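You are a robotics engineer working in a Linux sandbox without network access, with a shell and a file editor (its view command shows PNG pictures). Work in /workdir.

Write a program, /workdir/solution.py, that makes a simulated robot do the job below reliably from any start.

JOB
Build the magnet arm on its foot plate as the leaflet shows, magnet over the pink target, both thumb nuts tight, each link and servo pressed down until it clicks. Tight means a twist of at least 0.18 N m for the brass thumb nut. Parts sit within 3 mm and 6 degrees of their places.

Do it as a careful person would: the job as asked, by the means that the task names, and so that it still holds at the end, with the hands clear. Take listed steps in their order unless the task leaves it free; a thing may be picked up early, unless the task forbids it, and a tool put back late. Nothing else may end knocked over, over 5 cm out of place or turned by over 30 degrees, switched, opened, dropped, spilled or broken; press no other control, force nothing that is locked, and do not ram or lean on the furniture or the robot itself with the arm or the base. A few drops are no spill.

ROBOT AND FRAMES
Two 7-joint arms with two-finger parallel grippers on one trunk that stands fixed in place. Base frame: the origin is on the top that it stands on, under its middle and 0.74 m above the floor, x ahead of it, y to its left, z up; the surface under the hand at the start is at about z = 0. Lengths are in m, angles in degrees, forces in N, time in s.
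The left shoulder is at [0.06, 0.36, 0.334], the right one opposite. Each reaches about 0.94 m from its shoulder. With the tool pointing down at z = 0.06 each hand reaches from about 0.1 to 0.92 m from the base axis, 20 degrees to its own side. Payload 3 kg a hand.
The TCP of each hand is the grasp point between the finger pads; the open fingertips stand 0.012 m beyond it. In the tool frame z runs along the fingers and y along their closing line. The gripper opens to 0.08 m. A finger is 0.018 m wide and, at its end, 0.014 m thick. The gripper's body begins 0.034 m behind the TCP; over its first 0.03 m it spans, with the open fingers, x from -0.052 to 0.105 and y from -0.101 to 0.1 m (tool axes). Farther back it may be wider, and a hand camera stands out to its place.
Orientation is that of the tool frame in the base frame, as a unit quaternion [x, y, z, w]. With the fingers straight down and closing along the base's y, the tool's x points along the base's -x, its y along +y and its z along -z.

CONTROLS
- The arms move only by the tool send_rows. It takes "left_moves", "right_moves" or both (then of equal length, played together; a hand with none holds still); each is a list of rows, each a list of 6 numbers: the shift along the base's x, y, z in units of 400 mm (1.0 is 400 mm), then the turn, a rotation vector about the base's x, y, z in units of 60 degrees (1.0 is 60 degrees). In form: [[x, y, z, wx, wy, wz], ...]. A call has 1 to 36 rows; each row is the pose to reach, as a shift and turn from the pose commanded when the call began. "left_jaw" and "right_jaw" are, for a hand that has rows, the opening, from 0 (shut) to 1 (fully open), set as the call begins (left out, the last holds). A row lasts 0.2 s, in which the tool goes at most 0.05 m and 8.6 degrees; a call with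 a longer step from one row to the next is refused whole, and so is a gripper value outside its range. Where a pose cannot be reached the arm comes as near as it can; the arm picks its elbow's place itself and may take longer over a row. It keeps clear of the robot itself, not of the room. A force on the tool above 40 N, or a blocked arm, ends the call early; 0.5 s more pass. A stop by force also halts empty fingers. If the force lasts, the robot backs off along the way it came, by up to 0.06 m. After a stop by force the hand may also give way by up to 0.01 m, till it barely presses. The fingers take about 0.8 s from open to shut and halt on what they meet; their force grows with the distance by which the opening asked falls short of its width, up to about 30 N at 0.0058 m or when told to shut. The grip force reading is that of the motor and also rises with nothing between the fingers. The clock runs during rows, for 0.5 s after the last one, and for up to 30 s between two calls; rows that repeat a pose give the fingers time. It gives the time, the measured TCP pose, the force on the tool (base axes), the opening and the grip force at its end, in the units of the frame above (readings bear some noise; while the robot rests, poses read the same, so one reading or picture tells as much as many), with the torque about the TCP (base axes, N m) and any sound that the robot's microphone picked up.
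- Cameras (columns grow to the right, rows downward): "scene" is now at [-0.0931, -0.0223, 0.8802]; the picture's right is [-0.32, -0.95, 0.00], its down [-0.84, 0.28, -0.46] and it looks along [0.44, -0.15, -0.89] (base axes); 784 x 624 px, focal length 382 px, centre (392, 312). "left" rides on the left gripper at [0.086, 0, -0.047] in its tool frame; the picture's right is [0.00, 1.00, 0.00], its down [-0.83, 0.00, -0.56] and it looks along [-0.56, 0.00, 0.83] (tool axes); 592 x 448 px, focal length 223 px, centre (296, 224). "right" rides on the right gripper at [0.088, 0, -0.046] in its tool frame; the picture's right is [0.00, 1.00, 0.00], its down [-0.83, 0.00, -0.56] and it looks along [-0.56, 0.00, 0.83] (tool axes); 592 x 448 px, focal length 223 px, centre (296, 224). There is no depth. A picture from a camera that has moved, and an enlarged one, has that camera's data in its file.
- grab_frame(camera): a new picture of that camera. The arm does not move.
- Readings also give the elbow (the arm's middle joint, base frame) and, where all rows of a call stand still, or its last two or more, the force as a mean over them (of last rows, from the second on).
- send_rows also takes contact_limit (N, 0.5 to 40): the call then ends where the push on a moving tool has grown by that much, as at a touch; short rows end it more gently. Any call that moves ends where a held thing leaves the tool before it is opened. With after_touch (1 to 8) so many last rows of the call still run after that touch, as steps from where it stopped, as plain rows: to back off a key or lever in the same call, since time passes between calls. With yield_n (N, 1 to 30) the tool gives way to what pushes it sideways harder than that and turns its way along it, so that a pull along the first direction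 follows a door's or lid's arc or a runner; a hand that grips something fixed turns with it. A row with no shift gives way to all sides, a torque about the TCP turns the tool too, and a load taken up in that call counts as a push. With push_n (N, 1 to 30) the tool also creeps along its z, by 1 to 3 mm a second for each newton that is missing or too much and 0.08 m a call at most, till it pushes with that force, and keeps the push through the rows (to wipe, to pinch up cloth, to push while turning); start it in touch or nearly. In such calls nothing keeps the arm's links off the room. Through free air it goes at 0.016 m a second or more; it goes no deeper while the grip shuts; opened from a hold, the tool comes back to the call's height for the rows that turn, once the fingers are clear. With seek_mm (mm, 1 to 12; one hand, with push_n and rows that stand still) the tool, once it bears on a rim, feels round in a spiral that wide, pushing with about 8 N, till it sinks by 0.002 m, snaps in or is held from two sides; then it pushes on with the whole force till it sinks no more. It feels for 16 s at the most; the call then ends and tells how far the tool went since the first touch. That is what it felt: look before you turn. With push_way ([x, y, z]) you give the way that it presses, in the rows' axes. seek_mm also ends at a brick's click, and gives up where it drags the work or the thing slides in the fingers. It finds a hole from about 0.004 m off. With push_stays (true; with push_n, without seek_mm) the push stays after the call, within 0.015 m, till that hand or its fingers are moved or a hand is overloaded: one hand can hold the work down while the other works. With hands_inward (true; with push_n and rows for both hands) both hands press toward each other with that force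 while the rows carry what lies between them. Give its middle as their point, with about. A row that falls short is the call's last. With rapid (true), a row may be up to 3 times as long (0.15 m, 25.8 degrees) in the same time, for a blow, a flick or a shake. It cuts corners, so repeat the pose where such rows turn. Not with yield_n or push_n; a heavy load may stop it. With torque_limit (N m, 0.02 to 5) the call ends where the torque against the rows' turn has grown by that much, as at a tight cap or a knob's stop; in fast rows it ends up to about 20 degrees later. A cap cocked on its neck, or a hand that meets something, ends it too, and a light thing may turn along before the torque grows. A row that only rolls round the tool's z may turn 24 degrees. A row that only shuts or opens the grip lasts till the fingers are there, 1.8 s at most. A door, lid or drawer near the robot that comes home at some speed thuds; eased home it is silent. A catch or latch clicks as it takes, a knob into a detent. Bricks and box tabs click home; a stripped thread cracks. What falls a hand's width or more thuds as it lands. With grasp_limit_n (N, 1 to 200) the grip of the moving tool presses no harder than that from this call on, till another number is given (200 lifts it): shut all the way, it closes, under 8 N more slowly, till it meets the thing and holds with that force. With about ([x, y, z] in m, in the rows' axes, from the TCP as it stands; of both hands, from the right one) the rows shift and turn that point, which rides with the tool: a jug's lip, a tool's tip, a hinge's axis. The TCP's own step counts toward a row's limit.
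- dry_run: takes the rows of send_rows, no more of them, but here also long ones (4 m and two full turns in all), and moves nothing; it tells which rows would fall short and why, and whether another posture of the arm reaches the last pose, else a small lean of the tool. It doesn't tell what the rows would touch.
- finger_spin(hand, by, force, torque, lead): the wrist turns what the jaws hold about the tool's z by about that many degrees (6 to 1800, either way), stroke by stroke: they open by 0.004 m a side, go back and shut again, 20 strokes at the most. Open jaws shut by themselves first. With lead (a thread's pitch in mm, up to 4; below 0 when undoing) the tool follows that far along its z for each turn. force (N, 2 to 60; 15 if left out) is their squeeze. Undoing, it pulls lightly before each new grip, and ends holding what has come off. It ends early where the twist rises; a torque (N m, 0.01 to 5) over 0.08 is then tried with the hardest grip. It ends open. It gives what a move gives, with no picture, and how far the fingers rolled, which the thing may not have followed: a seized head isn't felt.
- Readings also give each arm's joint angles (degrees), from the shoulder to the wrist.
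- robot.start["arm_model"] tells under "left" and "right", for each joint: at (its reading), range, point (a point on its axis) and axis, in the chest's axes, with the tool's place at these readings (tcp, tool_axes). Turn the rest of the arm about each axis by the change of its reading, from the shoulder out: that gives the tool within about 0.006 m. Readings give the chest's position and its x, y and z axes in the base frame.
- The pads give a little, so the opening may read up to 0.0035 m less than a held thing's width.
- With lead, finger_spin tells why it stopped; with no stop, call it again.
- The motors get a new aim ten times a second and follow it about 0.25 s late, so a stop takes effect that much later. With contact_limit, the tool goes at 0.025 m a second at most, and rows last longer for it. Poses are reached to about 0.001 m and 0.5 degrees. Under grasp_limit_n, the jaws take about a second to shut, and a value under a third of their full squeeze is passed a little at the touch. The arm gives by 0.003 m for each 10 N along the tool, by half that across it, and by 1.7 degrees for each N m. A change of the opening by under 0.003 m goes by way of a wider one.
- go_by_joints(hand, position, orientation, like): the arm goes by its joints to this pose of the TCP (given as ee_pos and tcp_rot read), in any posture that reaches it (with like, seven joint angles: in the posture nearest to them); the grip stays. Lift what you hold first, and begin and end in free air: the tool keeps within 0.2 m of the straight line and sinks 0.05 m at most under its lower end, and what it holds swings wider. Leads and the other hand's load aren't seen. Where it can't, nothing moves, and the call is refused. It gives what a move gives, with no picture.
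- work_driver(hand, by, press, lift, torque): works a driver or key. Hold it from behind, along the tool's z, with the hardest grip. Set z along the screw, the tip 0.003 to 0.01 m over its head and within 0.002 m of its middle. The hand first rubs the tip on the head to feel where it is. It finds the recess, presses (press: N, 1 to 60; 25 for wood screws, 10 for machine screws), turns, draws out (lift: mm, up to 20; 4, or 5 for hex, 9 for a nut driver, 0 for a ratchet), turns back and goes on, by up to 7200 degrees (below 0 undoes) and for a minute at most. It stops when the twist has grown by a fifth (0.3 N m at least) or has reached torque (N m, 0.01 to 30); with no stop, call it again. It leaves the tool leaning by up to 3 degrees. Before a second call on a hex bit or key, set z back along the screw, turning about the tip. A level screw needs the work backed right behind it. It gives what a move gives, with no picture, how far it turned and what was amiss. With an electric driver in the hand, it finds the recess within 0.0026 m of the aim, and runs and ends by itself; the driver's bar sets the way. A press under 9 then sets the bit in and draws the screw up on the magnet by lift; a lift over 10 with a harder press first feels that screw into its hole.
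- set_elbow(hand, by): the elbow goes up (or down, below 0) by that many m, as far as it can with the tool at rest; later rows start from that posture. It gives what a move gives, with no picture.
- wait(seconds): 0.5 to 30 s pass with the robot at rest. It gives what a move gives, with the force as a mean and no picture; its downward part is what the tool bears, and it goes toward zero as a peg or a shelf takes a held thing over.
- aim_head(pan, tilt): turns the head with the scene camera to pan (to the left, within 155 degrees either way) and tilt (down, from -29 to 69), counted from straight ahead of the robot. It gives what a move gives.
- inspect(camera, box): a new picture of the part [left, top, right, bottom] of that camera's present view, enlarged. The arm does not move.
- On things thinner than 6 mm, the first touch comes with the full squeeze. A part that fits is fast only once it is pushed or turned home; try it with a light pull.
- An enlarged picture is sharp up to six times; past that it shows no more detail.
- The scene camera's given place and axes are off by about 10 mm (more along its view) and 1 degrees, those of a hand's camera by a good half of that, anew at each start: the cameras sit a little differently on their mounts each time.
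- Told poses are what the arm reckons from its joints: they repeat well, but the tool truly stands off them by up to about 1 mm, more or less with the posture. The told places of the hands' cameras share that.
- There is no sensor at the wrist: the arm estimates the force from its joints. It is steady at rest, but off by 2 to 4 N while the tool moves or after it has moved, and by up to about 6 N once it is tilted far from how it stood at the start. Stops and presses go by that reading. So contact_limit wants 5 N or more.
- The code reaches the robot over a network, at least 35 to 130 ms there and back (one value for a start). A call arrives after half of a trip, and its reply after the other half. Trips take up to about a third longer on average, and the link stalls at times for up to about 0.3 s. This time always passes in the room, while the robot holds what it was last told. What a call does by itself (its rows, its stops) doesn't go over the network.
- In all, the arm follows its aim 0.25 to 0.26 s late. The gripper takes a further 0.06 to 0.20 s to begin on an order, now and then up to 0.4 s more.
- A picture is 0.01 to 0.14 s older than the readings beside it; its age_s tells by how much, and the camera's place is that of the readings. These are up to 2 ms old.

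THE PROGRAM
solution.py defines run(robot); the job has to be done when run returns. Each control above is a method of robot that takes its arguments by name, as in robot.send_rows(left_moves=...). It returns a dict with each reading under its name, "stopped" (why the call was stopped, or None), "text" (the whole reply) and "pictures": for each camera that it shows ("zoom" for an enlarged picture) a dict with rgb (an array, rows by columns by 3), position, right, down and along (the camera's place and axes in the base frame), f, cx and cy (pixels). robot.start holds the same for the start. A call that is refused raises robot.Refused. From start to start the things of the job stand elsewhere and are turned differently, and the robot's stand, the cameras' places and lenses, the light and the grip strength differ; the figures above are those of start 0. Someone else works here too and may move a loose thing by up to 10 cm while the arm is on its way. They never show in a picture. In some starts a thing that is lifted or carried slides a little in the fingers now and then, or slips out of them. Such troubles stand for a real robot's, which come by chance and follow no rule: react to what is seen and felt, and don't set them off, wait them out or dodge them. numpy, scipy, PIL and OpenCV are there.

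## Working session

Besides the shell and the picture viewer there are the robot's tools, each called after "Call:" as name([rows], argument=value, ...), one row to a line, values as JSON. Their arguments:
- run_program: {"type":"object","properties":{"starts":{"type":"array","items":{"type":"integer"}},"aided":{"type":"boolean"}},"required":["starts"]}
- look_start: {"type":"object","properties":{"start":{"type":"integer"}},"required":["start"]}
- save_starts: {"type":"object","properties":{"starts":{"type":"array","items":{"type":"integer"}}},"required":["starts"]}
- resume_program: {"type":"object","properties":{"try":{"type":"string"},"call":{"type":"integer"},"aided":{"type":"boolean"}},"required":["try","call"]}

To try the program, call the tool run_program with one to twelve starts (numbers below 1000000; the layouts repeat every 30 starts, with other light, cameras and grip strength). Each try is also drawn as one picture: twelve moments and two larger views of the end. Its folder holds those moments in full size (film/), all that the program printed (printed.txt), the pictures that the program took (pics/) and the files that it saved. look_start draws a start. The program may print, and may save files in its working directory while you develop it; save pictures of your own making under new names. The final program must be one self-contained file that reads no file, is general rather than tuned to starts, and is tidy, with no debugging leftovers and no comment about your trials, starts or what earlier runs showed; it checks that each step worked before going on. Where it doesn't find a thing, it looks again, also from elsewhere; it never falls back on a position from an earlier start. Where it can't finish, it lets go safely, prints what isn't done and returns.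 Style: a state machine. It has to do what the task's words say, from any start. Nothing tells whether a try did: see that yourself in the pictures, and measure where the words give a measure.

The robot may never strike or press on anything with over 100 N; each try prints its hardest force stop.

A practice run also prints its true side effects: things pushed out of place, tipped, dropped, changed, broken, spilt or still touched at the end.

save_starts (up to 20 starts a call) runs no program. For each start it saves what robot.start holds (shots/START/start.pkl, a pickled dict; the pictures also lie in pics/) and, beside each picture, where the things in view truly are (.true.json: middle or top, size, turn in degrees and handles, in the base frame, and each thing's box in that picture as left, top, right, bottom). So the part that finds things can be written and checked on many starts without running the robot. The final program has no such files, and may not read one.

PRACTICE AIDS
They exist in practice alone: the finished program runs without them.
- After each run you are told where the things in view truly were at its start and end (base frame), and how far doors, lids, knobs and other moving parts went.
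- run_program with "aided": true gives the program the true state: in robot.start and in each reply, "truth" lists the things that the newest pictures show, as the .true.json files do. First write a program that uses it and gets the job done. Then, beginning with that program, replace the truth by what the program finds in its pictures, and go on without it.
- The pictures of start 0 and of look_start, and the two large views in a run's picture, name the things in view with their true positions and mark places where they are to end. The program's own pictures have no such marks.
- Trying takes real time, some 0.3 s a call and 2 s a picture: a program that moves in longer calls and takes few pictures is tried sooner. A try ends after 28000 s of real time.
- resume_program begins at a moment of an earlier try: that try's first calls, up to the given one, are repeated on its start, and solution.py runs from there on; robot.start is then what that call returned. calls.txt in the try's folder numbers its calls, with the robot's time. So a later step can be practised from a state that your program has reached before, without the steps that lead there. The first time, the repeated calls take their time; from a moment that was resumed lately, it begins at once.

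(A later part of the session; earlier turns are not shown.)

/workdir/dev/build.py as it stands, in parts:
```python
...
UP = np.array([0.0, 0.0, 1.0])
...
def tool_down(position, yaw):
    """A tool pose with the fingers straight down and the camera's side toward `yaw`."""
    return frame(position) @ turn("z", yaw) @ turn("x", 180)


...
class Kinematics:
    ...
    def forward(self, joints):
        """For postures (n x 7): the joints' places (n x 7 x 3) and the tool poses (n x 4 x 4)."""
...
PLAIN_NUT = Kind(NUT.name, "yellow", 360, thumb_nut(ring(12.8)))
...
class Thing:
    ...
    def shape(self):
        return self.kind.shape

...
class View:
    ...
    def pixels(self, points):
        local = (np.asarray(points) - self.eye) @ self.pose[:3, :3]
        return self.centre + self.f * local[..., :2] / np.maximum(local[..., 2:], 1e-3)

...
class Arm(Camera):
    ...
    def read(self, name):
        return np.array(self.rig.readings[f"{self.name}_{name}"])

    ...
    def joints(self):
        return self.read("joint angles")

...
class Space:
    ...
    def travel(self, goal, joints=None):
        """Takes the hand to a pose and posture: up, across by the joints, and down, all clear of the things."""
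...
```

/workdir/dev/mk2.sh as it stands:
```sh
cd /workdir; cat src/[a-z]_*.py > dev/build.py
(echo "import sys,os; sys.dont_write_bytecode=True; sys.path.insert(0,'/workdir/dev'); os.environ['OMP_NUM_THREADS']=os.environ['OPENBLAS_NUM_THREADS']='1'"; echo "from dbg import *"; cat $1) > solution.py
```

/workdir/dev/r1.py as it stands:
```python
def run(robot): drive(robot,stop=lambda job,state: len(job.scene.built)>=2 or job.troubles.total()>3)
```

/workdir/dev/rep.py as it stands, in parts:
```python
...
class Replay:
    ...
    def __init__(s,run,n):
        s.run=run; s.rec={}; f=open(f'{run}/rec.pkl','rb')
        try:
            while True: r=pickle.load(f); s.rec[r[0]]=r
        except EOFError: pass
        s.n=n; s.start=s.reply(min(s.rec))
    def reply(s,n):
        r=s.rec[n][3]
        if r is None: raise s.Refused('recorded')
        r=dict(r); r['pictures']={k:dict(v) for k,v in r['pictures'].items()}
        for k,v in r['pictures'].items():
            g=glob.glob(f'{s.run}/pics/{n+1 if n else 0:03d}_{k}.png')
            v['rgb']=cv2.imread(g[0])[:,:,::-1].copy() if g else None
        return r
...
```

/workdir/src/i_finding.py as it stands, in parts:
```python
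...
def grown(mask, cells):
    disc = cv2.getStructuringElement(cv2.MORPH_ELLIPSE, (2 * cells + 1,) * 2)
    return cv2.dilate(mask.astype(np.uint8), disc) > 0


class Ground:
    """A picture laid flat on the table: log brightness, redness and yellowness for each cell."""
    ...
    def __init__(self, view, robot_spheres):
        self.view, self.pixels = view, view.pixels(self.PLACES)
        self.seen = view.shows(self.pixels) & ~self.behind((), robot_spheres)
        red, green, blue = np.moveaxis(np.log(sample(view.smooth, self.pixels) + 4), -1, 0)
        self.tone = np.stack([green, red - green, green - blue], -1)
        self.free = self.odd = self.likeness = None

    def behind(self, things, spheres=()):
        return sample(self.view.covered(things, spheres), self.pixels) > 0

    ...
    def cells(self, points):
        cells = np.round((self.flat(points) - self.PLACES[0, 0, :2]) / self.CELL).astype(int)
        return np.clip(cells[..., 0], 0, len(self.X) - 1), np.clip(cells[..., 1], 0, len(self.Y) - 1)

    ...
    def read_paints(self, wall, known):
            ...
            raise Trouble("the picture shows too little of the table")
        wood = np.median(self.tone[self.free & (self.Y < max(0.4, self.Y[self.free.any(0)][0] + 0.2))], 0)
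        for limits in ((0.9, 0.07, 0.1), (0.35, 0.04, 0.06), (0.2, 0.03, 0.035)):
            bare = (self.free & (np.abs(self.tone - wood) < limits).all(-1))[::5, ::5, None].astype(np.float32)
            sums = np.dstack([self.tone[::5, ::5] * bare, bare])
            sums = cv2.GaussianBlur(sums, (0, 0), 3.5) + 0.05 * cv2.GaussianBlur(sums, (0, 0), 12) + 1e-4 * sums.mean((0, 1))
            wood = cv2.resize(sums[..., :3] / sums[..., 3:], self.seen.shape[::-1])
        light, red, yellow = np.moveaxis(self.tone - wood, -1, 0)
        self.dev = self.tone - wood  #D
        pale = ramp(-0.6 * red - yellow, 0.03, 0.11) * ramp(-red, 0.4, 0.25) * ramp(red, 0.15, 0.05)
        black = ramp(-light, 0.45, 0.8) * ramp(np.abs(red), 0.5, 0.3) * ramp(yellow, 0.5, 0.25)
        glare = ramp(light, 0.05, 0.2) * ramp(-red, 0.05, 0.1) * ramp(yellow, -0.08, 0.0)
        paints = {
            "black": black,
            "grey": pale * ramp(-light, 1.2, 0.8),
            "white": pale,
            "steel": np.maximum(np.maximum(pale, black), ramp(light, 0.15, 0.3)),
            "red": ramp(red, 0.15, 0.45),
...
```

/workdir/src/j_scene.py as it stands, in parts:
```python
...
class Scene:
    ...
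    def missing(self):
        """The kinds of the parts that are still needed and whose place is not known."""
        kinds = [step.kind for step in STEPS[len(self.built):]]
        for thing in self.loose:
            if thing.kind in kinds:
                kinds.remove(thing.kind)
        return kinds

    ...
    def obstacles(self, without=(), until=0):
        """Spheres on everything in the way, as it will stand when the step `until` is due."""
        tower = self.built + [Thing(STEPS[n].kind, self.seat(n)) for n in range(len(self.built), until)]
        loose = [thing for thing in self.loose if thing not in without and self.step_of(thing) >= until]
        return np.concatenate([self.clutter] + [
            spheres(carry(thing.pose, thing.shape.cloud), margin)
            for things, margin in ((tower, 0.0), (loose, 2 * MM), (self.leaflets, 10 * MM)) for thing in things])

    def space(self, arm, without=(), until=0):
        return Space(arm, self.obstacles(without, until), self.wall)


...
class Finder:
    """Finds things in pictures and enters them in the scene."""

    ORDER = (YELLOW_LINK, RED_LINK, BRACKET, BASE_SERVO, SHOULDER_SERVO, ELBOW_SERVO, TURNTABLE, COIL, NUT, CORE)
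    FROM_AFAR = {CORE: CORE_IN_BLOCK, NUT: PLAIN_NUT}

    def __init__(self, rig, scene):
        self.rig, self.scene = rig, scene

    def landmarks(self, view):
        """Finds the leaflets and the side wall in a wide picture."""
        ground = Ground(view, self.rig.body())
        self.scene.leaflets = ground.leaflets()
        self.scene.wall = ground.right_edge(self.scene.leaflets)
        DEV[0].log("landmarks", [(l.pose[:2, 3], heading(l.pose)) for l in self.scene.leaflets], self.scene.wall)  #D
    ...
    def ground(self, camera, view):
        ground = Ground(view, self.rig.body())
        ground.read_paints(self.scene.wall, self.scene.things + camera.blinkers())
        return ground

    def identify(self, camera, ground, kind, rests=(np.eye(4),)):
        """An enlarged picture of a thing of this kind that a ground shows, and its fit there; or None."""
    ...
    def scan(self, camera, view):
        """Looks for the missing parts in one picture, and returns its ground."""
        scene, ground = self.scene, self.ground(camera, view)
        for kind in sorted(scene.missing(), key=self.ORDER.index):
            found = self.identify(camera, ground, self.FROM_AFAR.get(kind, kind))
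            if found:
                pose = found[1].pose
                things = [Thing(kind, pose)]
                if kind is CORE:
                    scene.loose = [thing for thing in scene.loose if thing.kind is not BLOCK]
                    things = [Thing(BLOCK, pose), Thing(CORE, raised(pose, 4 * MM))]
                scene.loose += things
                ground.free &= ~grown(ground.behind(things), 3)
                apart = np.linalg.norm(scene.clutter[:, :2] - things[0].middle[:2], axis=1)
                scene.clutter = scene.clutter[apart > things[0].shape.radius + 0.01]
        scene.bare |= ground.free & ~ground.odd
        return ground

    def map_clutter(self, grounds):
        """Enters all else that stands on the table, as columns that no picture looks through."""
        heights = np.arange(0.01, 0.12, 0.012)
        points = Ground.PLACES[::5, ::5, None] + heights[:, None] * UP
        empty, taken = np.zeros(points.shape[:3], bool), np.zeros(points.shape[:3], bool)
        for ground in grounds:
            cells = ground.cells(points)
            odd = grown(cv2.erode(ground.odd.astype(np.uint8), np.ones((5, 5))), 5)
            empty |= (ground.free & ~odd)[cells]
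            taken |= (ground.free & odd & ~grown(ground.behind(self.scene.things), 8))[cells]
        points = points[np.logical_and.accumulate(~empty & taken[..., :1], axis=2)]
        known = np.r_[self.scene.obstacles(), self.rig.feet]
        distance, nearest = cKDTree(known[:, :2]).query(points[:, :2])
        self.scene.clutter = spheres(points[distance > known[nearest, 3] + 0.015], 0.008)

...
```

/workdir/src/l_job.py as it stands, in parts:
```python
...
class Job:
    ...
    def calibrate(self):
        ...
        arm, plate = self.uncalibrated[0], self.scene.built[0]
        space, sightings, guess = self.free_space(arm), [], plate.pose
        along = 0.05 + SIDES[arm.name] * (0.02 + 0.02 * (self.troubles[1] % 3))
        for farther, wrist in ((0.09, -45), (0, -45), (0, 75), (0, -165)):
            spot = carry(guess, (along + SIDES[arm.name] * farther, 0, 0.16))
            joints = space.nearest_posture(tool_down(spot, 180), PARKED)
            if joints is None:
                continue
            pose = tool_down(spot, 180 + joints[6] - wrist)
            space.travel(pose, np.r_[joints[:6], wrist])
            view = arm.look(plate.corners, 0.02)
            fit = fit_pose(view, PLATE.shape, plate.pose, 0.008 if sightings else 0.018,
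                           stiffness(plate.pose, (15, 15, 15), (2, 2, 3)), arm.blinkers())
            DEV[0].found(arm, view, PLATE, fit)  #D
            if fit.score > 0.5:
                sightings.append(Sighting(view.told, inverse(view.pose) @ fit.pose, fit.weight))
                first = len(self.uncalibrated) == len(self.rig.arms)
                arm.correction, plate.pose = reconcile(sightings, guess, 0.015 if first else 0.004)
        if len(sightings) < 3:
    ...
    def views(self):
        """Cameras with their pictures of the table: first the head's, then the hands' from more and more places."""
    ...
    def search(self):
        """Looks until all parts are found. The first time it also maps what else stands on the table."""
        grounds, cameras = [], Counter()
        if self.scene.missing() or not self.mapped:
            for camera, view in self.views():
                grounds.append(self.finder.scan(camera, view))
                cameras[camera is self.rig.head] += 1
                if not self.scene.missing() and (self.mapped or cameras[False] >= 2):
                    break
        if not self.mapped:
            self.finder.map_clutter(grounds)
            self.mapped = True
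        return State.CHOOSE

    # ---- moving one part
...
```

```bash
cd /workdir; python - <<'EOF'
def sub(p,a,b):
    s=open(p).read(); assert a in s,(p,a); open(p,'w').write(s.replace(a,b,1))
sub('src/l_job.py','''            pose = tool_down(spot, 180 + joints[6] - wrist)
            space.travel(pose, np.r_[joints[:6], wrist])
''','''            joints[6] = wrist
            space.travel(arm.kinematics.forward(joints)[1][0], joints)
''')
sub('src/l_job.py','''        grounds, cameras = [], Counter()
        if self.scene.missing() or not self.mapped:
            for camera, view in self.views():
                grounds.append(self.finder.scan(camera, view))
                cameras[camera is self.rig.head] += 1
                if not self.scene.missing() and (self.mapped or cameras[False] >= 2):
                    break
        if not self.mapped:
            self.finder.map_clutter(grounds)
            self.mapped = True
''','''        if self.scene.missing() or not self.mapped:
            hand_views = 0
            for camera, view in self.views():
                self.finder.scan(camera, view)
                hand_views += camera is not self.rig.head
                if not self.scene.missing() and (self.mapped or hand_views >= 2):
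                    break
        if not self.mapped:
            self.finder.map_clutter()
            self.mapped = True
''')
sub('src/j_scene.py','''        self.rig, self.scene = rig, scene

    def landmarks''','''        self.rig, self.scene = rig, scene
        self.empty, self.taken = np.zeros((2, *self.COLUMNS.shape[:3]), bool)

    def landmarks''')
sub('src/j_scene.py','''NUT: PLAIN_NUT}
''','''NUT: PLAIN_NUT}
    COLUMNS = Ground.PLACES[::5, ::5, None] + np.arange(0.01, 0.12, 0.012)[:, None] * UP
''')
sub('src/j_scene.py','''missing parts in one picture, and returns its ground."""''','''missing parts in one picture, and notes where else it shows the table to be bare or taken."""''')
s=open('src/j_scene.py').read(); a=s.index("        return ground\n\n    def map_clutter"); b=s.index("        known = np.r_[self.scene.obstacles(), self.rig.feet]")
s=s[:a]+'''        cells, odd = ground.cells(self.COLUMNS), grown(cv2.erode(ground.odd.astype(np.uint8), np.ones((5, 5))), 5)
        self.empty |= (ground.free & ~odd)[cells]
        self.taken |= (ground.free & odd & ~grown(ground.behind(scene.things), 8))[cells]

    def map_clutter(self):
        """Enters all else that stands on the table, as columns that no picture looks through."""
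        points = self.COLUMNS[np.logical_and.accumulate(~self.empty & self.taken[..., :1], axis=2)]
'''+s[b:]
open('src/j_scene.py','w').write(s)
sub('src/i_finding.py',"        self.dev = self.tone - wood  #D\n","")
sub('src/i_finding.py',"view.pixels(self.PLACES)","view.pixels(self.PLACES).astype(np.float32)")
sub('dev/rep.py','''        s.n=n; s.start''','''        files=sorted(glob.glob(f'{run}/pics/*.png'),key=lambda p:int(os.path.basename(p).split('_')[0])); s.files={}; want=[(k,c) for k,r in sorted(s.rec.items()) if k>min(s.rec) and r[3] for c in r[3]['pictures']]
        s.files=dict(zip(want[::-1],files[::-1]))
        s.n=n; s.start''')
sub('dev/rep.py','''            g=glob.glob(f'{s.run}/pics/{n+1 if n else 0:03d}_{k}.png')
            v['rgb']=cv2.imread(g[0])[:,:,::-1].copy() if g else None''','''            g=s.files.get((n,k)) or f'{s.run}/pics/000_{k}.png'
            v['rgb']=cv2.imread(g)[:,:,::-1].copy() if os.path.exists(g) else None''')
EOF
echo 'def run(robot): drive(robot,stop=lambda job,state: job.troubles.total()>6)' > dev/r1.py; sh dev/mk2.sh dev/r1.py; cd dev; python -B -c "import dbg"
```

```text
(no output)
```

Call:
run_program(starts=[0,3,5,9], aided=true)

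```text
start 0: the program ran to its end; ended at 747 s after 328 calls; force stops 0; side effects: none; picture: runs/019_start0/film.png
truly, at the start (base frame, m): base servo middle [0.303, -0.005, 0.024], turned -155.0 degrees; red magnet coil middle [0.402, 0.169, 0.027], turned -78.0 degrees; steel magnet core middle [0.319, -0.598, 0.047], turned 117.0 degrees; brass thumb nut middle [0.458, -0.259, 0.008], turned -107.0 degrees; brass thumb nut middle [0.2, 0.061, 0.008], turned -145.0 degrees; grey turntable middle [0.439, -0.006, 0.011], turned -75.0 degrees; shoulder servo middle [0.2, -0.079, 0.026], turned 124.0 degrees; red link middle [0.429, -0.339, 0.055], turned -128.0 degrees; yellow link middle [0.238, -0.32, 0.018], turned -70.0 degrees; blue magnet bracket middle [0.355, -0.458, 0.006], turned -76.0 degrees; drilled wood block middle [0.319, -0.598, 0.025], turned -63.0 degrees; magnet arm leaflet middle [0.596, -0.276, 0.133], turned -89.0 degrees; gear drive leaflet middle [0.593, 0.25, 0.133], turned -90.0 degrees
truly, at the end (base frame, m): base servo middle [0.354, -0.17, 0.037], turned -90.0 degrees; red magnet coil middle [0.402, 0.169, 0.027], turned -78.0 degrees; steel magnet core middle [0.319, -0.598, 0.047], turned 117.0 degrees; brass thumb nut middle [0.354, -0.213, 0.057], turned 144.0 degrees; brass thumb nut middle [0.354, -0.127, 0.057], turned 104.0 degrees; grey turntable middle [0.354, -0.17, 0.064], turned -90.0 degrees; shoulder servo middle [0.354, -0.17, 0.088], turned 90.0 degrees; red link middle [0.354, -0.17, 0.143], turned -90.0 degrees; elbow servo middle [0.354, -0.17, 0.207], turned 90.0 degrees; yellow link middle [0.238, -0.32, 0.018], turned -70.0 degrees; blue magnet bracket middle [0.355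, -0.458, 0.006], turned -76.0 degrees
base brass MOVE-red brass grey shoulder red elbow [277 go_by_joints was refused: it found no way there; nothing moved] yellow [302 the left hand did not get through: ] yellow [306 go_by_joints was refused: it found no way there; nothing moved] yellow [310 go_by_joints was refused: it found no way there; nothing moved] yellow [319 the left hand did not get through: ] yellow [323 go_by_joints was refused: it found no way there; nothing moved] yellow [328 there is no clear way for the right arm] | built 7 t 747 calls 328 cpu 71 mem 219

start 3: the program ran to its end; ended at 1070 s after 450 calls; force stops 0; side effects: arm nut is still touched; picture: runs/019_start3/film.png
truly, at the start (base frame, m): base servo middle [0.433, 0.021, 0.024], turned -102.0 degrees; red magnet coil middle [0.355, 0.286, 0.027], turned -167.0 degrees; steel magnet core middle [0.181, -0.16, 0.047], turned 102.0 degrees; brass thumb nut middle [0.245, 0.124, 0.008], turned -5.0 degrees; brass thumb nut middle [0.272, -0.016, 0.008], turned 23.0 degrees; grey turntable middle [0.265, -0.156, 0.011], turned -70.0 degrees; shoulder servo middle [0.178, 0.069, 0.026], turned 122.0 degrees; red link middle [0.29, -0.311, 0.055], turned -151.0 degrees; elbow servo middle [0.347, -0.196, 0.021], turned -21.0 degrees; yellow link middle [0.123, 0.174, 0.018], turned 11.0 degrees; blue magnet bracket middle [0.438, -0.288, 0.006], turned -177.0 degrees; magnet arm leaflet middle [0.587, -0.008, 0.133], turned -86.0 degrees
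truly, at the end (base frame, m): base servo middle [0.354, 0.08, 0.037], turned 90.0 degrees; red magnet coil middle [0.355, 0.286, 0.027], turned -167.0 degrees; steel magnet core middle [0.181, -0.16, 0.047], turned 102.0 degrees; brass thumb nut middle [0.354, 0.119, 0.073], turned 1.0 degrees; brass thumb nut middle [0.354, 0.123, 0.057], turned 82.0 degrees; grey turntable middle [0.265, -0.156, 0.011], turned -70.0 degrees; shoulder servo middle [0.178, 0.069, 0.026], turned 122.0 degrees; red link middle [0.29, -0.311, 0.055], turned -151.0 degrees; elbow servo middle [0.347, -0.196, 0.021], turned -21.0 degrees; yellow link middle [0.123, 0.174, 0.018], turned 11.0 degrees; blue magnet bracket middle [0.438, -0.288, 0.006], turned -177.0 degrees; magnet arm leaflet middle [0.587, -0.008, 0.133], turned -86.0 degrees; drilled wood block middle [0.181, -0.16, 0.025], turned -78.0 degrees; red thumb nut middle [0.224, 0.491, 0.081], turned -90.0 degrees; black output gear middle [0.224, 0.491, 0.048], turned -90.0 degrees; blue bridge middle [0.224, 0.51, 0.052], turned -90.0 degrees
base brass [115 the nut does not get tight] brass [242 the brass thumb nut slipped out of the right hand] brass [382 the brass thumb nut does not find its way in] [391 the brass thumb nut does not find its way in] [404 the brass thumb nut does not find its way in] brass [437 the brass thumb nut does not find its way in] [450 the brass thumb nut does not find its way in] | built 1 t 1070 calls 450 cpu 61 mem 219

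start 5: the program ran to its end; ended at 878 s after 344 calls; force stops 0; side effects: none; picture: runs/019_start5/film.png
truly, at the start (base frame, m): base servo middle [0.25, 0.196, 0.024], turned 179.0 degrees; red magnet coil middle [0.071, 0.207, 0.027], turned 175.0 degrees; steel magnet core middle [0.338, -0.409, 0.047], turned 96.0 degrees; brass thumb nut middle [0.393, 0.115, 0.008], turned -30.0 degrees; brass thumb nut middle [0.155, 0.052, 0.008], turned -72.0 degrees; grey turntable middle [0.359, 0.032, 0.011], turned 141.0 degrees; shoulder servo middle [0.274, 0.056, 0.026], turned 138.0 degrees; red link middle [0.399, -0.302, 0.055], turned 129.0 degrees; elbow servo middle [0.471, -0.078, 0.021], turned 90.0 degrees; yellow link middle [0.155, -0.183, 0.018], turned -29.0 degrees; blue magnet bracket middle [0.468, -0.507, 0.006], turned -122.0 degrees; magnet arm leaflet middle [0.609, -0.092, 0.133], turned -89.0 degrees; gear drive leaflet middle [0.593, 0.35, 0.133], turned -90.0 degrees; drilled wood block middle [0.338, -0.409, 0.025], turned -84.0 degrees
truly, at the end (base frame, m): base servo middle [0.354, -0.071, 0.037], turned 90.0 degrees; red magnet coil middle [0.071, 0.207, 0.027], turned 175.0 degrees; steel magnet core middle [0.338, -0.409, 0.047], turned 96.0 degrees; brass thumb nut middle [0.354, -0.027, 0.057], turned -139.0 degrees; brass thumb nut middle [0.354, -0.113, 0.057], turned 164.0 degrees; grey turntable middle [0.354, -0.071, 0.064], turned -90.0 degrees; shoulder servo middle [0.354, -0.071, 0.088], turned 90.0 degrees; red link middle [0.354, -0.071, 0.143], turned 90.0 degrees; elbow servo middle [0.354, -0.071, 0.207], turned -91.0 degrees; yellow link middle [0.155, -0.183, 0.018],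 turned -29.0 degrees; blue magnet bracket middle [0.468, -0.507, 0.006], turned -122.0 degrees; drilled wood block middle [0.338, -0.409, 0.025], turned -84.0 degrees
[28 the right camera does not show the foot plate well] MOVE-elbow base brass [120 the brass thumb nut is not where it was] brass brass grey [197 the fingers met something over the grey turntable] grey [208 there is no room to grasp the grey turntable] grey shoulder red elbow yellow [322 the left hand did not get through: ] yellow [333 the left hand did not get through: ] yellow [344 the left hand did not get through: ] | built 7 t 878 calls 344 cpu 64 mem 225

start 9: the program ran to its end; ended at 876 s after 392 calls; force stops 0; side effects: none; picture: runs/019_start9/film.png
truly, at the start (base frame, m): base servo middle [0.089, -0.142, 0.024], turned -56.0 degrees; red magnet coil middle [0.223, 0.038, 0.027], turned -1.0 degrees; steel magnet core middle [0.254, -0.483, 0.047], turned 84.0 degrees; brass thumb nut middle [0.129, 0.029, 0.008], turned 32.0 degrees; brass thumb nut middle [0.22, -0.29, 0.008], turned -145.0 degrees; grey turntable middle [0.446, -0.129, 0.011], turned 79.0 degrees; shoulder servo middle [0.244, -0.022, 0.026], turned -9.0 degrees; red link middle [0.517, -0.517, 0.055], turned 132.0 degrees; elbow servo middle [0.294, -0.399, 0.021], turned -24.0 degrees; yellow link middle [0.216, -0.203, 0.018], turned 149.0 degrees; blue magnet bracket middle [0.359, -0.68, 0.006], turned -75.0 degrees; drilled wood block middle [0.254, -0.483, 0.025], turned -96.0 degrees; magnet arm leaflet middle [0.608, -0.195, 0.133], turned -92.0 degrees; gear drive leaflet middle [0.593, 0.25, 0.133], turned -90.0 degrees; red thumb nut middle [0.224, 0.241, 0.081],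 turned -90.0 degrees
truly, at the end (base frame, m): base servo middle [0.354, -0.17, 0.037], turned -90.0 degrees; red magnet coil middle [0.354, -0.307, 0.227], turned 88.0 degrees; steel magnet core middle [0.254, -0.483, 0.047], turned 84.0 degrees; brass thumb nut middle [0.354, -0.213, 0.057], turned 120.0 degrees; brass thumb nut middle [0.354, -0.127, 0.057], turned -80.0 degrees; grey turntable middle [0.354, -0.17, 0.064], turned -91.0 degrees; shoulder servo middle [0.354, -0.17, 0.088], turned -91.0 degrees; red link middle [0.354, -0.17, 0.143], turned -90.0 degrees; elbow servo middle [0.354, -0.171, 0.207], turned 90.0 degrees; yellow link middle [0.354, -0.212, 0.225], turned -90.0 degrees; blue magnet bracket middle [0.354, -0.288, 0.237], turned -90.0 degrees; drilled wood block middle [0.254, -0.483, 0.025], turned -96.0 degrees; magnet arm leaflet middle [0.608, -0.195, 0.133], turned -92.0 degrees
base brass MOVE-brass [131 there is no room to grasp the brass thumb nut] MOVE-brass MOVE-brass brass grey shoulder red elbow yellow blue red steel [392 there is no clear way for the left arm] steel [392 there is no clear way for the left arm] steel [392 there is no clear way for the left arm] steel [392 there is no clear way for the left arm] steel [392 there is no clear way for the left arm] steel [392 there is no clear way for the left arm] | built 10 t 875 calls 392 cpu 83 mem 214
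```

```bash
cd /workdir; cat > dev/lg.sh <<'EOF'
# lg.sh run from to
awk -v a=${2:-0} -v b=${3:-99999} '$1>=a && $1<=b' /workdir/runs/$1/log.txt | grep -v "neighbour\| top \|reconcile\|== \(GRASP\|ALIGN\|INSERT\|PRESS\|RELEASE\|CHOOSE\|APPROACH\|RECOVER\|TIGHTEN\)\| sight " | sed -e 's/; the commanded pose now lies.*got//' -e 's/the force on the tool changed by as much as was asked/TOUCH/' -e 's/ at \[[^]]*\] [-0-9.]* / /' -e 's/stopped in row/row/' -e 's/ px.mm / x/' -e 's/ score / /' -e 's/   */ /g' -e 's/brass thumb //' -e 's/ magnet / /' -e "s/'//g" | cut -c1-${4:-210}
EOF
sh dev/lg.sh 019_start9 60
```

```text
60 90s PLAN base servo left grip 0 yaw 0 lean 0 cost 7.2 from [0.09,-0.144] to [0.355,-0.169,0.013]
66 102s fit left base servo 0.70 n922 x3.5 tilt 0.1 err [1.8,-0.9,-0.3] yaw 0.2
68 104s fit left base servo 0.65 n879 x4.3 tilt 0.1 err [2.1,-1.2,0.2] yaw 0.1
70 107s down off [0.039,0.199,-0.313] 0.5deg F [-2.5,-3.,1.1] T [0.52,-0.43,0.12] w 46.1
71 108s shut off [0.039,0.299,-0.113] 0.4deg F [-2.3,-2.2,0.9] T [0.49,-0.44,0.12] w 31.7 0.032
77 116s fit left base servo 0.63 n759 x2.8 tilt 0.3 err [1.6,-0.9,0.7] yaw -0.4 moved [0.5,1.5,-0.2,-2.2,-4.6,1.7]
77 116s fit left foot plate 0.73 n683 x1.6 tilt 0.0 moved [0.7,0.3,0.3,0.1,0.7,-8.5]
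80 118s fit left base servo 0.63 n760 x5.1 tilt 0.2 err [1.1,-0.9,0.9] yaw -0.2 moved [0.4,0.1,-0.3,-3.4,1.,-0.5]
85 123s over off [0.7,-0.5,15.6] rot [-0.157,0.042,-0.199] F [-2.4,-2.5,-3.8] T [0.3,-0.25,0.13] w 31.7
86 124s mouth off [0.4,0.2,6.2] rot [-0.157,0.042,-0.199] F [-1.9,-0.9,-1.1] T [0.21,-0.23,0.12] w 31.7
87 126s send_rows {contact_limit: 6} row 3 (left hand): TOUCH
87 126s slide off [0.876,-0.538,0.779] rot [-0.157,0.042,-0.199] F [-1.7,-0.3,-0.4] T [0.23,-0.08,0.07] w 31.7
90 128s fit left base servo 0.68 n834 x4.0 tilt 0.1 err [1.8,-0.7,-0.2] yaw -0.2 moved [-0.5,-0.6,0.,-0.3,-2.3,-3.5]
90 128s PLAN nut left grip 0 yaw 0 lean 0 cost 4.6 from [0.222,-0.291] to [0.354,-0.126,0.049]
94 134s fit left nut 0.73 n327 x7.6 tilt 0.1 err [1.3,-0.3,0.4] yaw -10.1
96 136s fit left nut 0.77 n327 x10.0 tilt 0.3 err [1.1,-0.3,0.4] yaw -10.1
98 140s down off [-0.571,0.34,-0.637] 0.4deg F [-1.5,0.6,-1.1] T [0.13,-0.2,-0.07] w 40.0
99 141s shut off [-0.171,0.34,-0.637] 0.4deg F [-0.4,0.,-0.7] T [0.15,-0.04,-0.08] w 24.8 0.026
103 145s fit left nut 0.69 n265 x4.7 tilt 0.6 err [1.3,-0.5,1.4] yaw -10.3 truetilt 1 moved [-1.6,1.8,-1.,-6.,11.4,-3.1]
103 145s fit left foot plate 0.79 n1027 x2.1 tilt 0.1 moved [0.5,0.7,-0.1,-1.1,0.7,-10.8]
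106 148s fit left nut 0.78 n247 x10.7 tilt 0.4 err [1.2,0.3,1.2] yaw -9.9 truetilt 1 moved [-0.2,-0.5,-0.3,-0.1,-5.,-1.5]
109 150s over off [0.1,0.2,11.8] rot [0.3,0.122,0.267] F [0.3,0.7,-1.3] T [-0.03,-0.04,0.05] w 24.8
110 152s send_rows {contact_limit: 6} row 6 (left hand): TOUCH
110 152s mouth off [-0.5,-0.4,6.4] rot [0.137,0.122,0.106] F [-1.,-0.9,-0.9] T [0.18,-0.12,0.05] w 24.8
111 216s finger_spin {hand: left, by: np.float64(1080.0), force: 15, torque: 0.25, lead: 0.8} None fingers rolled: 1080.0
111 216s spun off [-1.8,0.3,0.] 0.5deg F [-2.,0.3,0.8] T [0.15,-0.21,-0.01] w 38.9 0.00452
113 280s finger_spin {hand: left, by: np.float64(1080.0), force: 15, torque: 0.25, lead: 0.8} None fingers rolled: 920.0
113 280s spun off [-1.8,0.6,0.] 0.6deg F [-2.2,-0.3,-2.2] T [0.22,-0.35,-0.02] w 38.9 0.00162
116 285s tried off [-1.2,0.5,0.3] 20.6deg F [-5.7,-1.1,-1.1] T [0.41,-0.18,-0.06] w 24.5
117 320s finger_spin {hand: left, by: np.float64(862.3974417156961), force: 15, torque: 0.25, lead: 0.8} the twist at the wrist rose to the torque asked for fingers rolled: 200.0
117 320s spun off [-2.2,-0.3,0.] 0.4deg F [-1.5,-0.2,-2.1] T [0.17,-0.22,0.03] w 38.9 0.00132
120 323s send_rows {torque_limit: 0.24} row 2 (left hand): the torque grew by the amount asked; the commanded pose is now the measured one
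120 323s tried off [-0.456,0.694,-0.5] 0.9deg F [-1.,-2.,0.4] T [0.36,-0.22,-0.19] w 24.8
123 326s fit left nut 0.26 n332 x9.4 tilt 2.5 err [2.6,-1.,0.5] yaw -7.2 moved [-1.3,-1.,0.7,-23.1,37.5,52.8]
123 326s PLAN MOVE nut right grip 25 yaw 30 lean -20 cost 9.3 from [0.13,0.028] to [0.34,0.07,0.]
131 342s fit right nut 0.76 n326 x7.4 tilt 0.4 err [-0.114,0.799,0.47] yaw -9.9
131 342s TROUBLE there is no room to grasp the nut
133 344s == SEARCH 
133 344s PLAN MOVE nut left grip 41 yaw 150 lean 20 cost 7.9 from [0.129,0.03] to [0.34,0.07,0.]
140 358s fit left nut 0.64 n325 x7.5 tilt 0.3 err [1.7,-0.6,-0.2] yaw -0.6
140 358s PLAN MOVE nut right grip 26 yaw 60 lean -20 cost 11.5 from [0.131,0.028] to [0.34,0.07,0.]
147 371s fit right nut 0.75 n327 x7.3 tilt 0.4 err [-0.078,0.623,0.185] yaw 0.0
149 373s fit right nut 0.71 n338 x9.5 tilt 0.4 err [-0.363,0.555,0.587] yaw -0.0
151 376s down off [0.347,-0.11,0.35] 0.3deg F [-0.6,1.2,-1.1] T [-0.01,0.03,0.21] w 40.0
152 378s shut off [0.347,0.09,0.35] 0.5deg F [-0.2,1.1,-1.1] T [-0.05,0.08,0.17] w 25.2 0.026
157 383s fit right nut 0.67 n264 x10.8 tilt 0.2 err [0.476,0.987,0.159] yaw 0.7 moved [0.4,-0.8,0.5,0.4,2.3,-3.2]
157 383s == SET_DOWN 
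159 386s send_rows {contact_limit: 6} row 5 (right hand): TOUCH
159 386s set off [-0.049,-0.055,0.264] 0.3deg F [0.2,1.4,-0.1] T [-0.13,0.17,0.1] w 25.2
162 389s fit right nut 0.72 n347 x9.0 tilt 0.4 err [0.215,0.71,0.676] yaw 0.9
162 389s PLAN nut left grip 0 yaw 0 lean 0 cost 2.4 from [0.34,0.07] to [0.355,-0.212,0.049]
169 403s fit left nut 0.74 n333 x7.6 tilt 0.2 err [1.,-0.4,0.1] yaw 0.3
171 405s fit left nut 0.77 n327 x10.1 tilt 0.4 err [0.86,-0.226,0.461] yaw 0.4
173 408s down off [-0.193,0.245,0.44] 0.1deg F [-0.3,-2.1,-0.1] T [0.37,-0.04,0.08] w 39.6
174 409s shut off [-0.293,0.345,0.24] 0.1deg F [0.5,-1.8,-0.5] T [0.35,0.06,0.1] w 25.2 0.026
179 416s fit left nut 0.69 n266 x5.3 tilt 0.3 err [1.5,-0.6,0.8] yaw 0.5 truetilt 1 moved [-1.5,1.3,-0.2,-2.9,1.2,-1.9]
179 416s fit left foot plate 0.89 n1079 x3.0 tilt 0.1 moved [1.1,0.6,0.,-0.3,2.,-10.8]
182 418s fit left nut 0.81 n265 x10.6 tilt 0.3 err [1.7,-0.3,1.] yaw -0.1 truetilt 1 moved [-0.2,0.2,-0.4,-0.4,-1.6,1.2]
187 422s over off [0.1,-0.4,12.] rot [0.221,0.104,0.05] F [1.2,0.8,0.4] T [0.18,0.02,-0.17] w 25.2
188 424s send_rows {contact_limit: 6} row 6 (left hand): TOUCH
188 424s mouth off [0.2,-0.2,6.2] rot [0.221,0.104,0.05] F [-1.,1.2,0.6] T [0.13,-0.15,-0.13] w 25.2
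189 489s finger_spin {hand: left, by: np.float64(1080.0), force: 15, torque: 0.25, lead: 0.8} None fingers rolled: 1080.0
189 489s spun off [-1.3,0.8,0.] 0.6deg F [-0.9,0.1,-1.8] T [0.06,-0.23,-0.02] w 40.3 0.00554
191 553s finger_spin {hand: left, by: np.float64(1080.0), force: 15, torque: 0.25, lead: 0.8} None fingers rolled: 910.0
191 553s spun off [-1.4,0.4,0.] 0.4deg F [-2.8,1.1,-0.6] T [0.11,-0.34,0.01] w 40.0 0.00364
193 629s finger_spin {hand: left, by: np.float64(1080.0), force: 15, torque: 0.25, lead: 0.8} the twist at the wrist rose to the torque asked for fingers rolled: 750.0
193 629s spun off [-1.6,0.4,0.] 0.6deg F [-1.4,-0.2,-1.2] T [0.31,-0.3,0.05] w 39.2 0.00664
196 632s send_rows {torque_limit: 0.24} row 2 (left hand): the torque grew by the amount asked; the commanded pose is now the measured one
196 632s tried off [-0.8,1.3,-0.3] 0.7deg F [-0.8,2.7,0.] T [0.11,-0.19,-0.05] w 24.5
199 634s fit left nut 0.79 n323 x9.2 tilt 0.5 err [1.1,-0.2,-0.] yaw 10.3 moved [0.4,0.2,0.1,-6.9,-5.3,183.]
199 634s PLAN grey turntable left grip 32 yaw 135 lean 0 cost 12.9 from [0.447,-0.128] to [0.355,-0.169,0.053]
203 641s fit left grey turntable 0.63 n1053 x5.1 tilt 0.3 err [0.965,-0.053,0.07] yaw -0.1
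205 643s fit left grey turntable 0.60 n1004 x6.3 tilt 0.3 err [1.1,0.2,-0.2] yaw -0.0
207 646s down off [-0.386,0.311,-0.38] 0.2deg F [-1.8,-0.2,-0.9] T [0.13,-0.23,0.14] w 69.1
208 648s shut off [-0.286,0.411,-0.38] 0.2deg F [-1.6,0.1,-1.3] T [0.1,-0.2,0.11] w 53.6 0.055
212 655s fit left grey turntable 0.51 n844 x4.2 tilt 0.4 err [1.4,-0.7,0.7] yaw -0.5 moved [2.1,1.2,-0.6,-3.8,5.,2.5]
212 655s fit left base servo 0.55 n895 x2.4 tilt 0.2 err [1.6,-0.5,-0.2] yaw -0.3 moved [1.,0.7,0.4,-1.9,3.,-13.1]
215 658s fit left grey turntable 0.57 n852 x6.7 tilt 0.5 err [0.835,-0.593,0.606] yaw 0.4 moved [0.,-0.2,0.5,-4.1,-6.3,-14.5]
218 660s over off [0.1,0.,9.6] rot [0.305,0.142,0.185] F [1.2,-1.3,-0.6] T [0.31,0.05,0.07] w 53.6
219 662s mouth off [-0.1,0.,1.2] rot [0.199,0.098,0.142] F [0.5,-0.8,-1.1] T [0.29,0.07,-0.08] w 53.6
220 663s send_rows {contact_limit: 6} row 2 (left hand): TOUCH heard: snap
220 663s slide off [-0.467,0.082,-0.263] rot [0.243,-0.008,0.143] F [-0.1,-2.2,-4.9] T [0.31,-0.01,-0.07] w 53.6
223 666s fit left grey turntable 0.68 n996 x5.9 tilt 0.1 err [1.5,-0.4,0.1] yaw 0.4 moved [-0.1,-0.1,0.3,2.3,-1.1,-4.5]
223 666s PLAN shoulder servo right grip 0 yaw 90 lean 0 cost 3.4 from [0.243,-0.021] to [0.355,-0.169,0.062]
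230 676s fit right shoulder servo 0.78 n465 x5.4 tilt 0.5 err [-0.,1.8,-0.1] yaw 0.9
232 678s fit right shoulder servo 0.78 n465 x6.2 tilt 0.6 err [0.1,1.9,0.2] yaw 0.8
234 681s down off [0.081,-0.019,-0.147] 0.2deg F [0.2,-0.2,-0.9] T [0.1,0.28,-0.15] w 50.0
235 682s shut off [0.081,-0.019,-0.047] 0.2deg F [0.6,0.1,-0.9] T [0.06,0.34,-0.18] w 35.6 0.036
238 686s fit right shoulder servo 0.71 n386 x4.0 tilt 0.1 err [1.7,-0.1,0.5] yaw 0.6 truetilt 1 moved [0.,-0.4,-0.4,-3.2,-1.6,-4.9]
238 686s fit right grey turntable 0.71 n1068 x2.5 tilt 0.2 err [1.3,0.5,0.8] yaw 1.0 moved [0.1,0.5,1.4,3.5,1.8,-7.4]
241 688s fit right shoulder servo 0.64 n386 x5.6 tilt 0.1 err [1.1,0.2,0.7] yaw 0.5 truetilt 1 moved [0.,0.2,-0.1,5.8,-2.1,-7.7]
246 692s over off [0.3,0.2,14.7] rot [-0.094,0.496,0.128] F [-0.2,0.7,-1.1] T [-0.18,0.05,-0.14] w 35.6
247 694s mouth off [-0.1,0.2,5.7] rot [-0.094,0.496,0.128] F [-1.4,1.4,-0.5] T [-0.23,-0.05,0.] w 35.6
248 696s send_rows {contact_limit: 6} row 3 (right hand): TOUCH heard: snap
248 696s slide off [0.155,-0.283,-0.413] rot [0.248,0.264,0.014] F [1.6,-1.3,-2.3] T [0.25,0.33,-0.03] w 35.6
251 698s fit right shoulder servo 0.69 n393 x5.9 tilt 0.8 err [1.6,0.1,0.8] yaw 0.7 moved [-0.4,0.1,-0.5,13.6,-1.3,-5.3]
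251 698s PLAN red link right grip 0 yaw 0 lean 0 cost 1.8 from [0.522,-0.516] to [0.355,-0.169,0.088]
257 706s fit right red link 0.74 n1313 x4.2 tilt 0.1 err [0.933,-0.512,0.442] yaw 0.6
259 708s fit right red link 0.77 n1311 x4.2 tilt 0.1 err [0.759,-0.399,0.712] yaw 0.6
261 711s down off [0.706,-0.178,-0.112] 0.3deg F [0.,0.7,-0.2] T [-0.16,0.05,0.09] w 48.6
262 713s shut off [0.706,-0.178,-0.112] 0.3deg F [-0.3,0.7,-0.3] T [-0.15,0.05,0.13] w 34.6 0.0348
267 719s fit right red link 0.76 n1217 x2.8 tilt 0.4 err [0.2,0.9,1.3] yaw 0.5 moved [0.8,-0.1,0.3,1.2,5.7,2.3]
267 719s fit right shoulder servo 0.60 n241 x1.8 tilt 0.0 err [1.4,0.5,0.1] yaw 0.8 moved [0.1,0.5,0.2,-0.7,0.2,-10.5]
270 722s fit right red link 0.73 n1215 x3.7 tilt 0.1 err [0.8,0.5,1.9] yaw -0.1 moved [-0.219,-0.037,0.292,-0.988,-0.388,-0.105]
275 726s over off [-0.6,0.2,28.3] rot [0.094,-0.062,0.022] F [-0.4,1.5,-1.2] T [-0.09,0.13,-0.15] w 34.6
276 727s mouth off [0.1,0.1,19.7] rot [0.094,-0.062,0.022] F [0.3,0.5,0.1] T [-0.04,0.24,0.06] w 34.6
277 729s send_rows {contact_limit: 6} row 6 (right hand): TOUCH heard: snap
277 729s slide off [-0.1,-0.1,1.] rot [0.013,0.019,0.022] F [-1.4,0.4,-2.4] T [-0.06,0.19,0.04] w 34.6
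280 732s fit right red link 0.81 n1286 x4.2 tilt 0.2 err [1.1,0.5,1.] yaw -0.0 moved [0.2,-0.1,1.4,1.5,-3.5,2.5]
280 732s PLAN elbow servo left grip 1 yaw -90 lean 0 cost 12.1 from [0.296,-0.4] to [0.355,-0.169,0.185]
288 745s fit left elbow servo 0.74 n407 x6.1 tilt 0.8 err [0.119,-0.691,-0.589] yaw -0.3
290 747s fit left elbow servo 0.80 n395 x7.2 tilt 0.6 err [0.2,-1.3,0.3] yaw -0.3
292 751s down off [-0.618,-0.079,0.182] 0.3deg F [-2.5,-0.1,0.] T [0.2,-0.3,-0.03] w 43.6
293 752s shut off [-0.518,-0.179,0.282] 0.2deg F [-1.7,-0.2,0.3] T [0.21,-0.19,-0.05] w 29.5 0.03
297 758s fit left elbow servo 0.64 n249 x4.1 tilt 0.7 err [2.5,-0.6,0.4] yaw 0.1 truetilt 1 moved [-1.6,0.,0.1,1.1,15.,6.4]
297 758s fit left red link 0.74 n421 x2.1 tilt 0.6 err [1.5,-0.3,-0.] yaw -0.3 moved [1.,0.1,0.6,-10.5,-1.1,-13.2]
300 760s fit left elbow servo 0.60 n298 x6.7 tilt 2.3 err [1.2,-0.1,2.4] yaw -0.4 truetilt 1 moved [2.1,-0.3,-1.6,-2.7,-42.2,-1.5]
303 762s over off [-0.1,0.1,14.9] rot [-0.047,-0.131,0.372] F [-1.3,-1.4,-1.1] T [0.39,-0.26,0.06] w 29.5
304 764s mouth off [-0.2,-0.1,5.8] rot [-0.047,-0.131,0.372] F [-1.1,-2.6,-2.] T [0.44,-0.18,0.03] w 29.5
305 766s send_rows {contact_limit: 6} row 3 (left hand): TOUCH heard: snap
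305 766s slide off [0.1,0.1,3.2] rot [0.296,0.099,0.254] F [-1.4,0.3,-2.] T [0.36,-0.27,0.11] w 29.5
308 768s fit left elbow servo 0.68 n328 x7.0 tilt 2.5 err [1.6,-0.6,0.6] yaw -0.1 moved [0.4,-1.3,1.1,-43.7,-7.1,3.2]
308 768s PLAN yellow link left grip 0 yaw 180 lean 0 cost 3.5 from [0.217,-0.204] to [0.355,-0.21,0.206]
314 779s fit left yellow link 0.83 n1204 x2.7 tilt 0.3 err [1.9,-0.5,0.5] yaw 0.1
316 781s fit left yellow link 0.84 n1215 x3.2 tilt 0.3 err [1.4,-0.3,0.5] yaw 0.2
318 784s down off [0.599,-0.417,-0.182] 0.2deg F [1.,-0.7,-0.6] T [0.11,0.04,0.01] w 42.5
319 785s shut off [0.499,-0.317,-0.182] 0.2deg F [0.5,-1.2,-0.9] T [0.22,0.01,0.01] w 28.4 0.0288
323 792s fit left yellow link 0.86 n933 x3.0 tilt 0.4 err [1.1,-0.6,0.3] yaw 0.3 moved [-2.4,1.3,-0.4,2.9,3.4,-4.6]
323 792s fit left elbow servo 0.64 n396 x2.2 tilt 0.3 err [1.6,-1.2,-0.3] yaw -0.3 moved [1.7,0.7,0.8,-1.1,5.1,-12.7]
326 794s fit left yellow link 0.86 n939 x3.6 tilt 0.3 err [1.5,-0.7,0.3] yaw 0.3 moved [0.4,0.1,0.1,-1.,2.4,0.4]
331 799s over off [0.3,-0.1,23.6] rot [0.296,0.252,0.032] F [-2.2,-0.6,-0.8] T [0.25,-0.18,0.04] w 28.4
332 801s mouth off [0.1,-0.,15.] rot [0.296,0.252,0.113] F [-1.2,0.9,-2.] T [0.08,-0.09,0.] w 28.4
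333 802s send_rows {contact_limit: 6} row 5 (left hand): TOUCH heard: snap
333 802s slide off [-0.,0.8,1.6] rot [0.215,0.333,0.113] F [0.5,0.6,-0.4] T [0.4,0.19,0.04] w 28.4
336 805s fit left yellow link 0.85 n1213 x3.1 tilt 0.2 err [1.3,-0.8,0.4] yaw -0.2 moved [-0.5,-0.1,1.1,-1.4,3.7,1.1]
336 805s PLAN blue bracket right grip 0 yaw 0 lean 0 cost 7.8 from [0.364,-0.682] to [0.356,-0.287,0.23]
343 816s fit right blue bracket 0.74 n663 x4.4 tilt 0.3 err [0.974,-0.803,0.8] yaw 0.6
345 818s fit right blue bracket 0.78 n651 x5.5 tilt 0.4 err [1.2,-0.7,1.] yaw 0.6
347 821s down off [-0.618,0.746,-0.2] 0.1deg F [0.,0.,0.6] T [-0.04,0.05,0.02] w 43.6
348 823s shut off [-0.518,0.746,-0.3] 0.4deg F [-0.8,0.2,0.] T [-0.03,0.01,-0.06] w 29.5 0.03
352 828s fit right blue bracket 0.75 n545 x4.9 tilt 0.3 err [0.9,-0.1,1.3] yaw 0.4 moved [0.5,-0.1,0.,5.4,2.1,1.8]
352 828s fit right yellow link 0.78 n795 x2.6 tilt 0.3 err [0.746,-0.161,0.843] yaw 0.4 moved [0.8,-0.4,2.,1.5,-4.6,-0.2]
355 830s fit right blue bracket 0.74 n545 x5.9 tilt 0.4 err [0.7,0.3,1.3] yaw 0.3 truetilt 1 moved [-0.2,0.4,-0.3,1.2,1.1,1.2]
360 835s over off [-0.,0.4,15.1] rot [-0.187,0.221,-0.128] F [-0.7,0.,-1.1] T [-0.13,-0.02,-0.13] w 29.5
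361 836s send_rows {contact_limit: 6} row 6 (right hand): TOUCH
361 836s mouth off [0.4,0.1,9.9] rot [-0.187,0.221,-0.128] F [-1.2,1.,0.3] T [-0.14,-0.02,-0.09] w 29.5
362 839s send_rows {push_n: 8, seek_mm: 3, push_way: [0, 0, -1]} row 2 (right hand): it sank and bears again, or is held from two sides; the commanded pose is now the measured one heard: snap
362 839s seek off [-0.276,-0.273,0.057] rot [-0.025,0.059,-0.128] F [-1.3,1.2,0.2] T [-0.09,0.07,-0.1] w 29.5
365 841s fit right blue bracket 0.82 n616 x5.1 tilt 0.3 err [1.3,0.4,1.5] yaw 0.3 moved [0.,0.,0.2,3.1,-3.1,-2.9]
365 841s PLAN red coil left grip 0 yaw 0 lean 0 cost 3.7 from [0.223,0.038] to [0.356,-0.306,0.2]
372 851s fit left red coil 0.73 n342 x6.0 tilt 0.1 err [0.667,-0.118,-0.748] yaw 1.0
374 853s fit left red coil 0.77 n363 x6.8 tilt 0.3 err [0.209,-0.028,-0.426] yaw 1.0
376 856s down off [-0.334,-0.332,-0.274] 0.4deg F [0.4,1.6,-0.9] T [0.12,-0.02,0.16] w 40.3
377 857s shut off [-0.334,-0.232,-0.274] 0.4deg F [0.4,1.4,-0.7] T [0.13,-0.01,0.16] w 26.3 0.027
382 865s fit left red coil 0.62 n334 x3.6 tilt 0.4 err [0.912,-0.803,0.213] yaw 1.3 truetilt 1 moved [-1.1,1.3,-0.7,3.5,0.6,-0.]
382 865s fit left blue bracket 0.78 n597 x2.6 tilt 0.4 err [1.5,-0.7,-0.3] yaw -0.3 moved [1.8,-0.3,0.8,0.5,-7.1,-13.3]
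385 867s fit left red coil 0.72 n332 x6.1 tilt 0.2 err [1.4,-0.7,0.3] yaw 1.8 moved [0.2,0.2,0.5,-2.2,-4.6,0.]
387 869s over off [0.1,-0.,44.8] rot [0.075,-0.095,-0.175] F [1.7,-1.5,-0.4] T [0.33,0.11,0.07] w 26.3
388 870s mouth off [-0.1,0.5,35.6] rot [0.075,-0.095,-0.175] F [-0.8,-0.5,0.4] T [0.21,-0.1,0.01] w 26.3
389 873s slide off [0.132,0.352,-0.031] rot [-0.087,-0.096,-0.175] F [-0.1,-2.1,2.8] T [0.51,-0.06,0.] w 26.3
392 875s fit left red coil 0.81 n210 x6.5 tilt 0.1 err [1.2,-1.1,0.5] yaw 1.7 moved [0.4,0.2,0.5,-1.2,-1.5,0.]
392 875s PLAN steel core right grip 19 yaw 90 lean 30 cost 14.7 from [0.257,-0.483] to [0.356,-0.306,0.177]
392 875s TROUBLE there is no clear way for the left arm
392 875s == SEARCH 
392 875s PLAN steel core right grip 28 yaw -90 lean -30 cost 16.7 from [0.257,-0.483] to [0.356,-0.306,0.177]
392 875s TROUBLE there is no clear way for the left arm
392 875s == SEARCH 
392 875s PLAN steel core right grip 18 yaw 30 lean 30 cost 19.7 from [0.257,-0.483] to [0.356,-0.306,0.177]
392 875s TROUBLE there is no clear way for the left arm
392 875s == SEARCH 
392 875s PLAN steel core right grip 27 yaw -150 lean -30 cost 21.7 from [0.257,-0.483] to [0.356,-0.306,0.177]
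392 875s TROUBLE there is no clear way for the left arm
392 875s == SEARCH 
392 875s PLAN steel core right grip 40 yaw -90 lean -45 cost 24.9 from [0.257,-0.483] to [0.356,-0.306,0.177]
392 875s TROUBLE there is no clear way for the left arm
392 875s == SEARCH 
392 875s PLAN steel core right grip 31 yaw 90 lean 45 cost 26.9 from [0.257,-0.483] to [0.356,-0.306,0.177]
392 875s TROUBLE there is no clear way for the left arm
```

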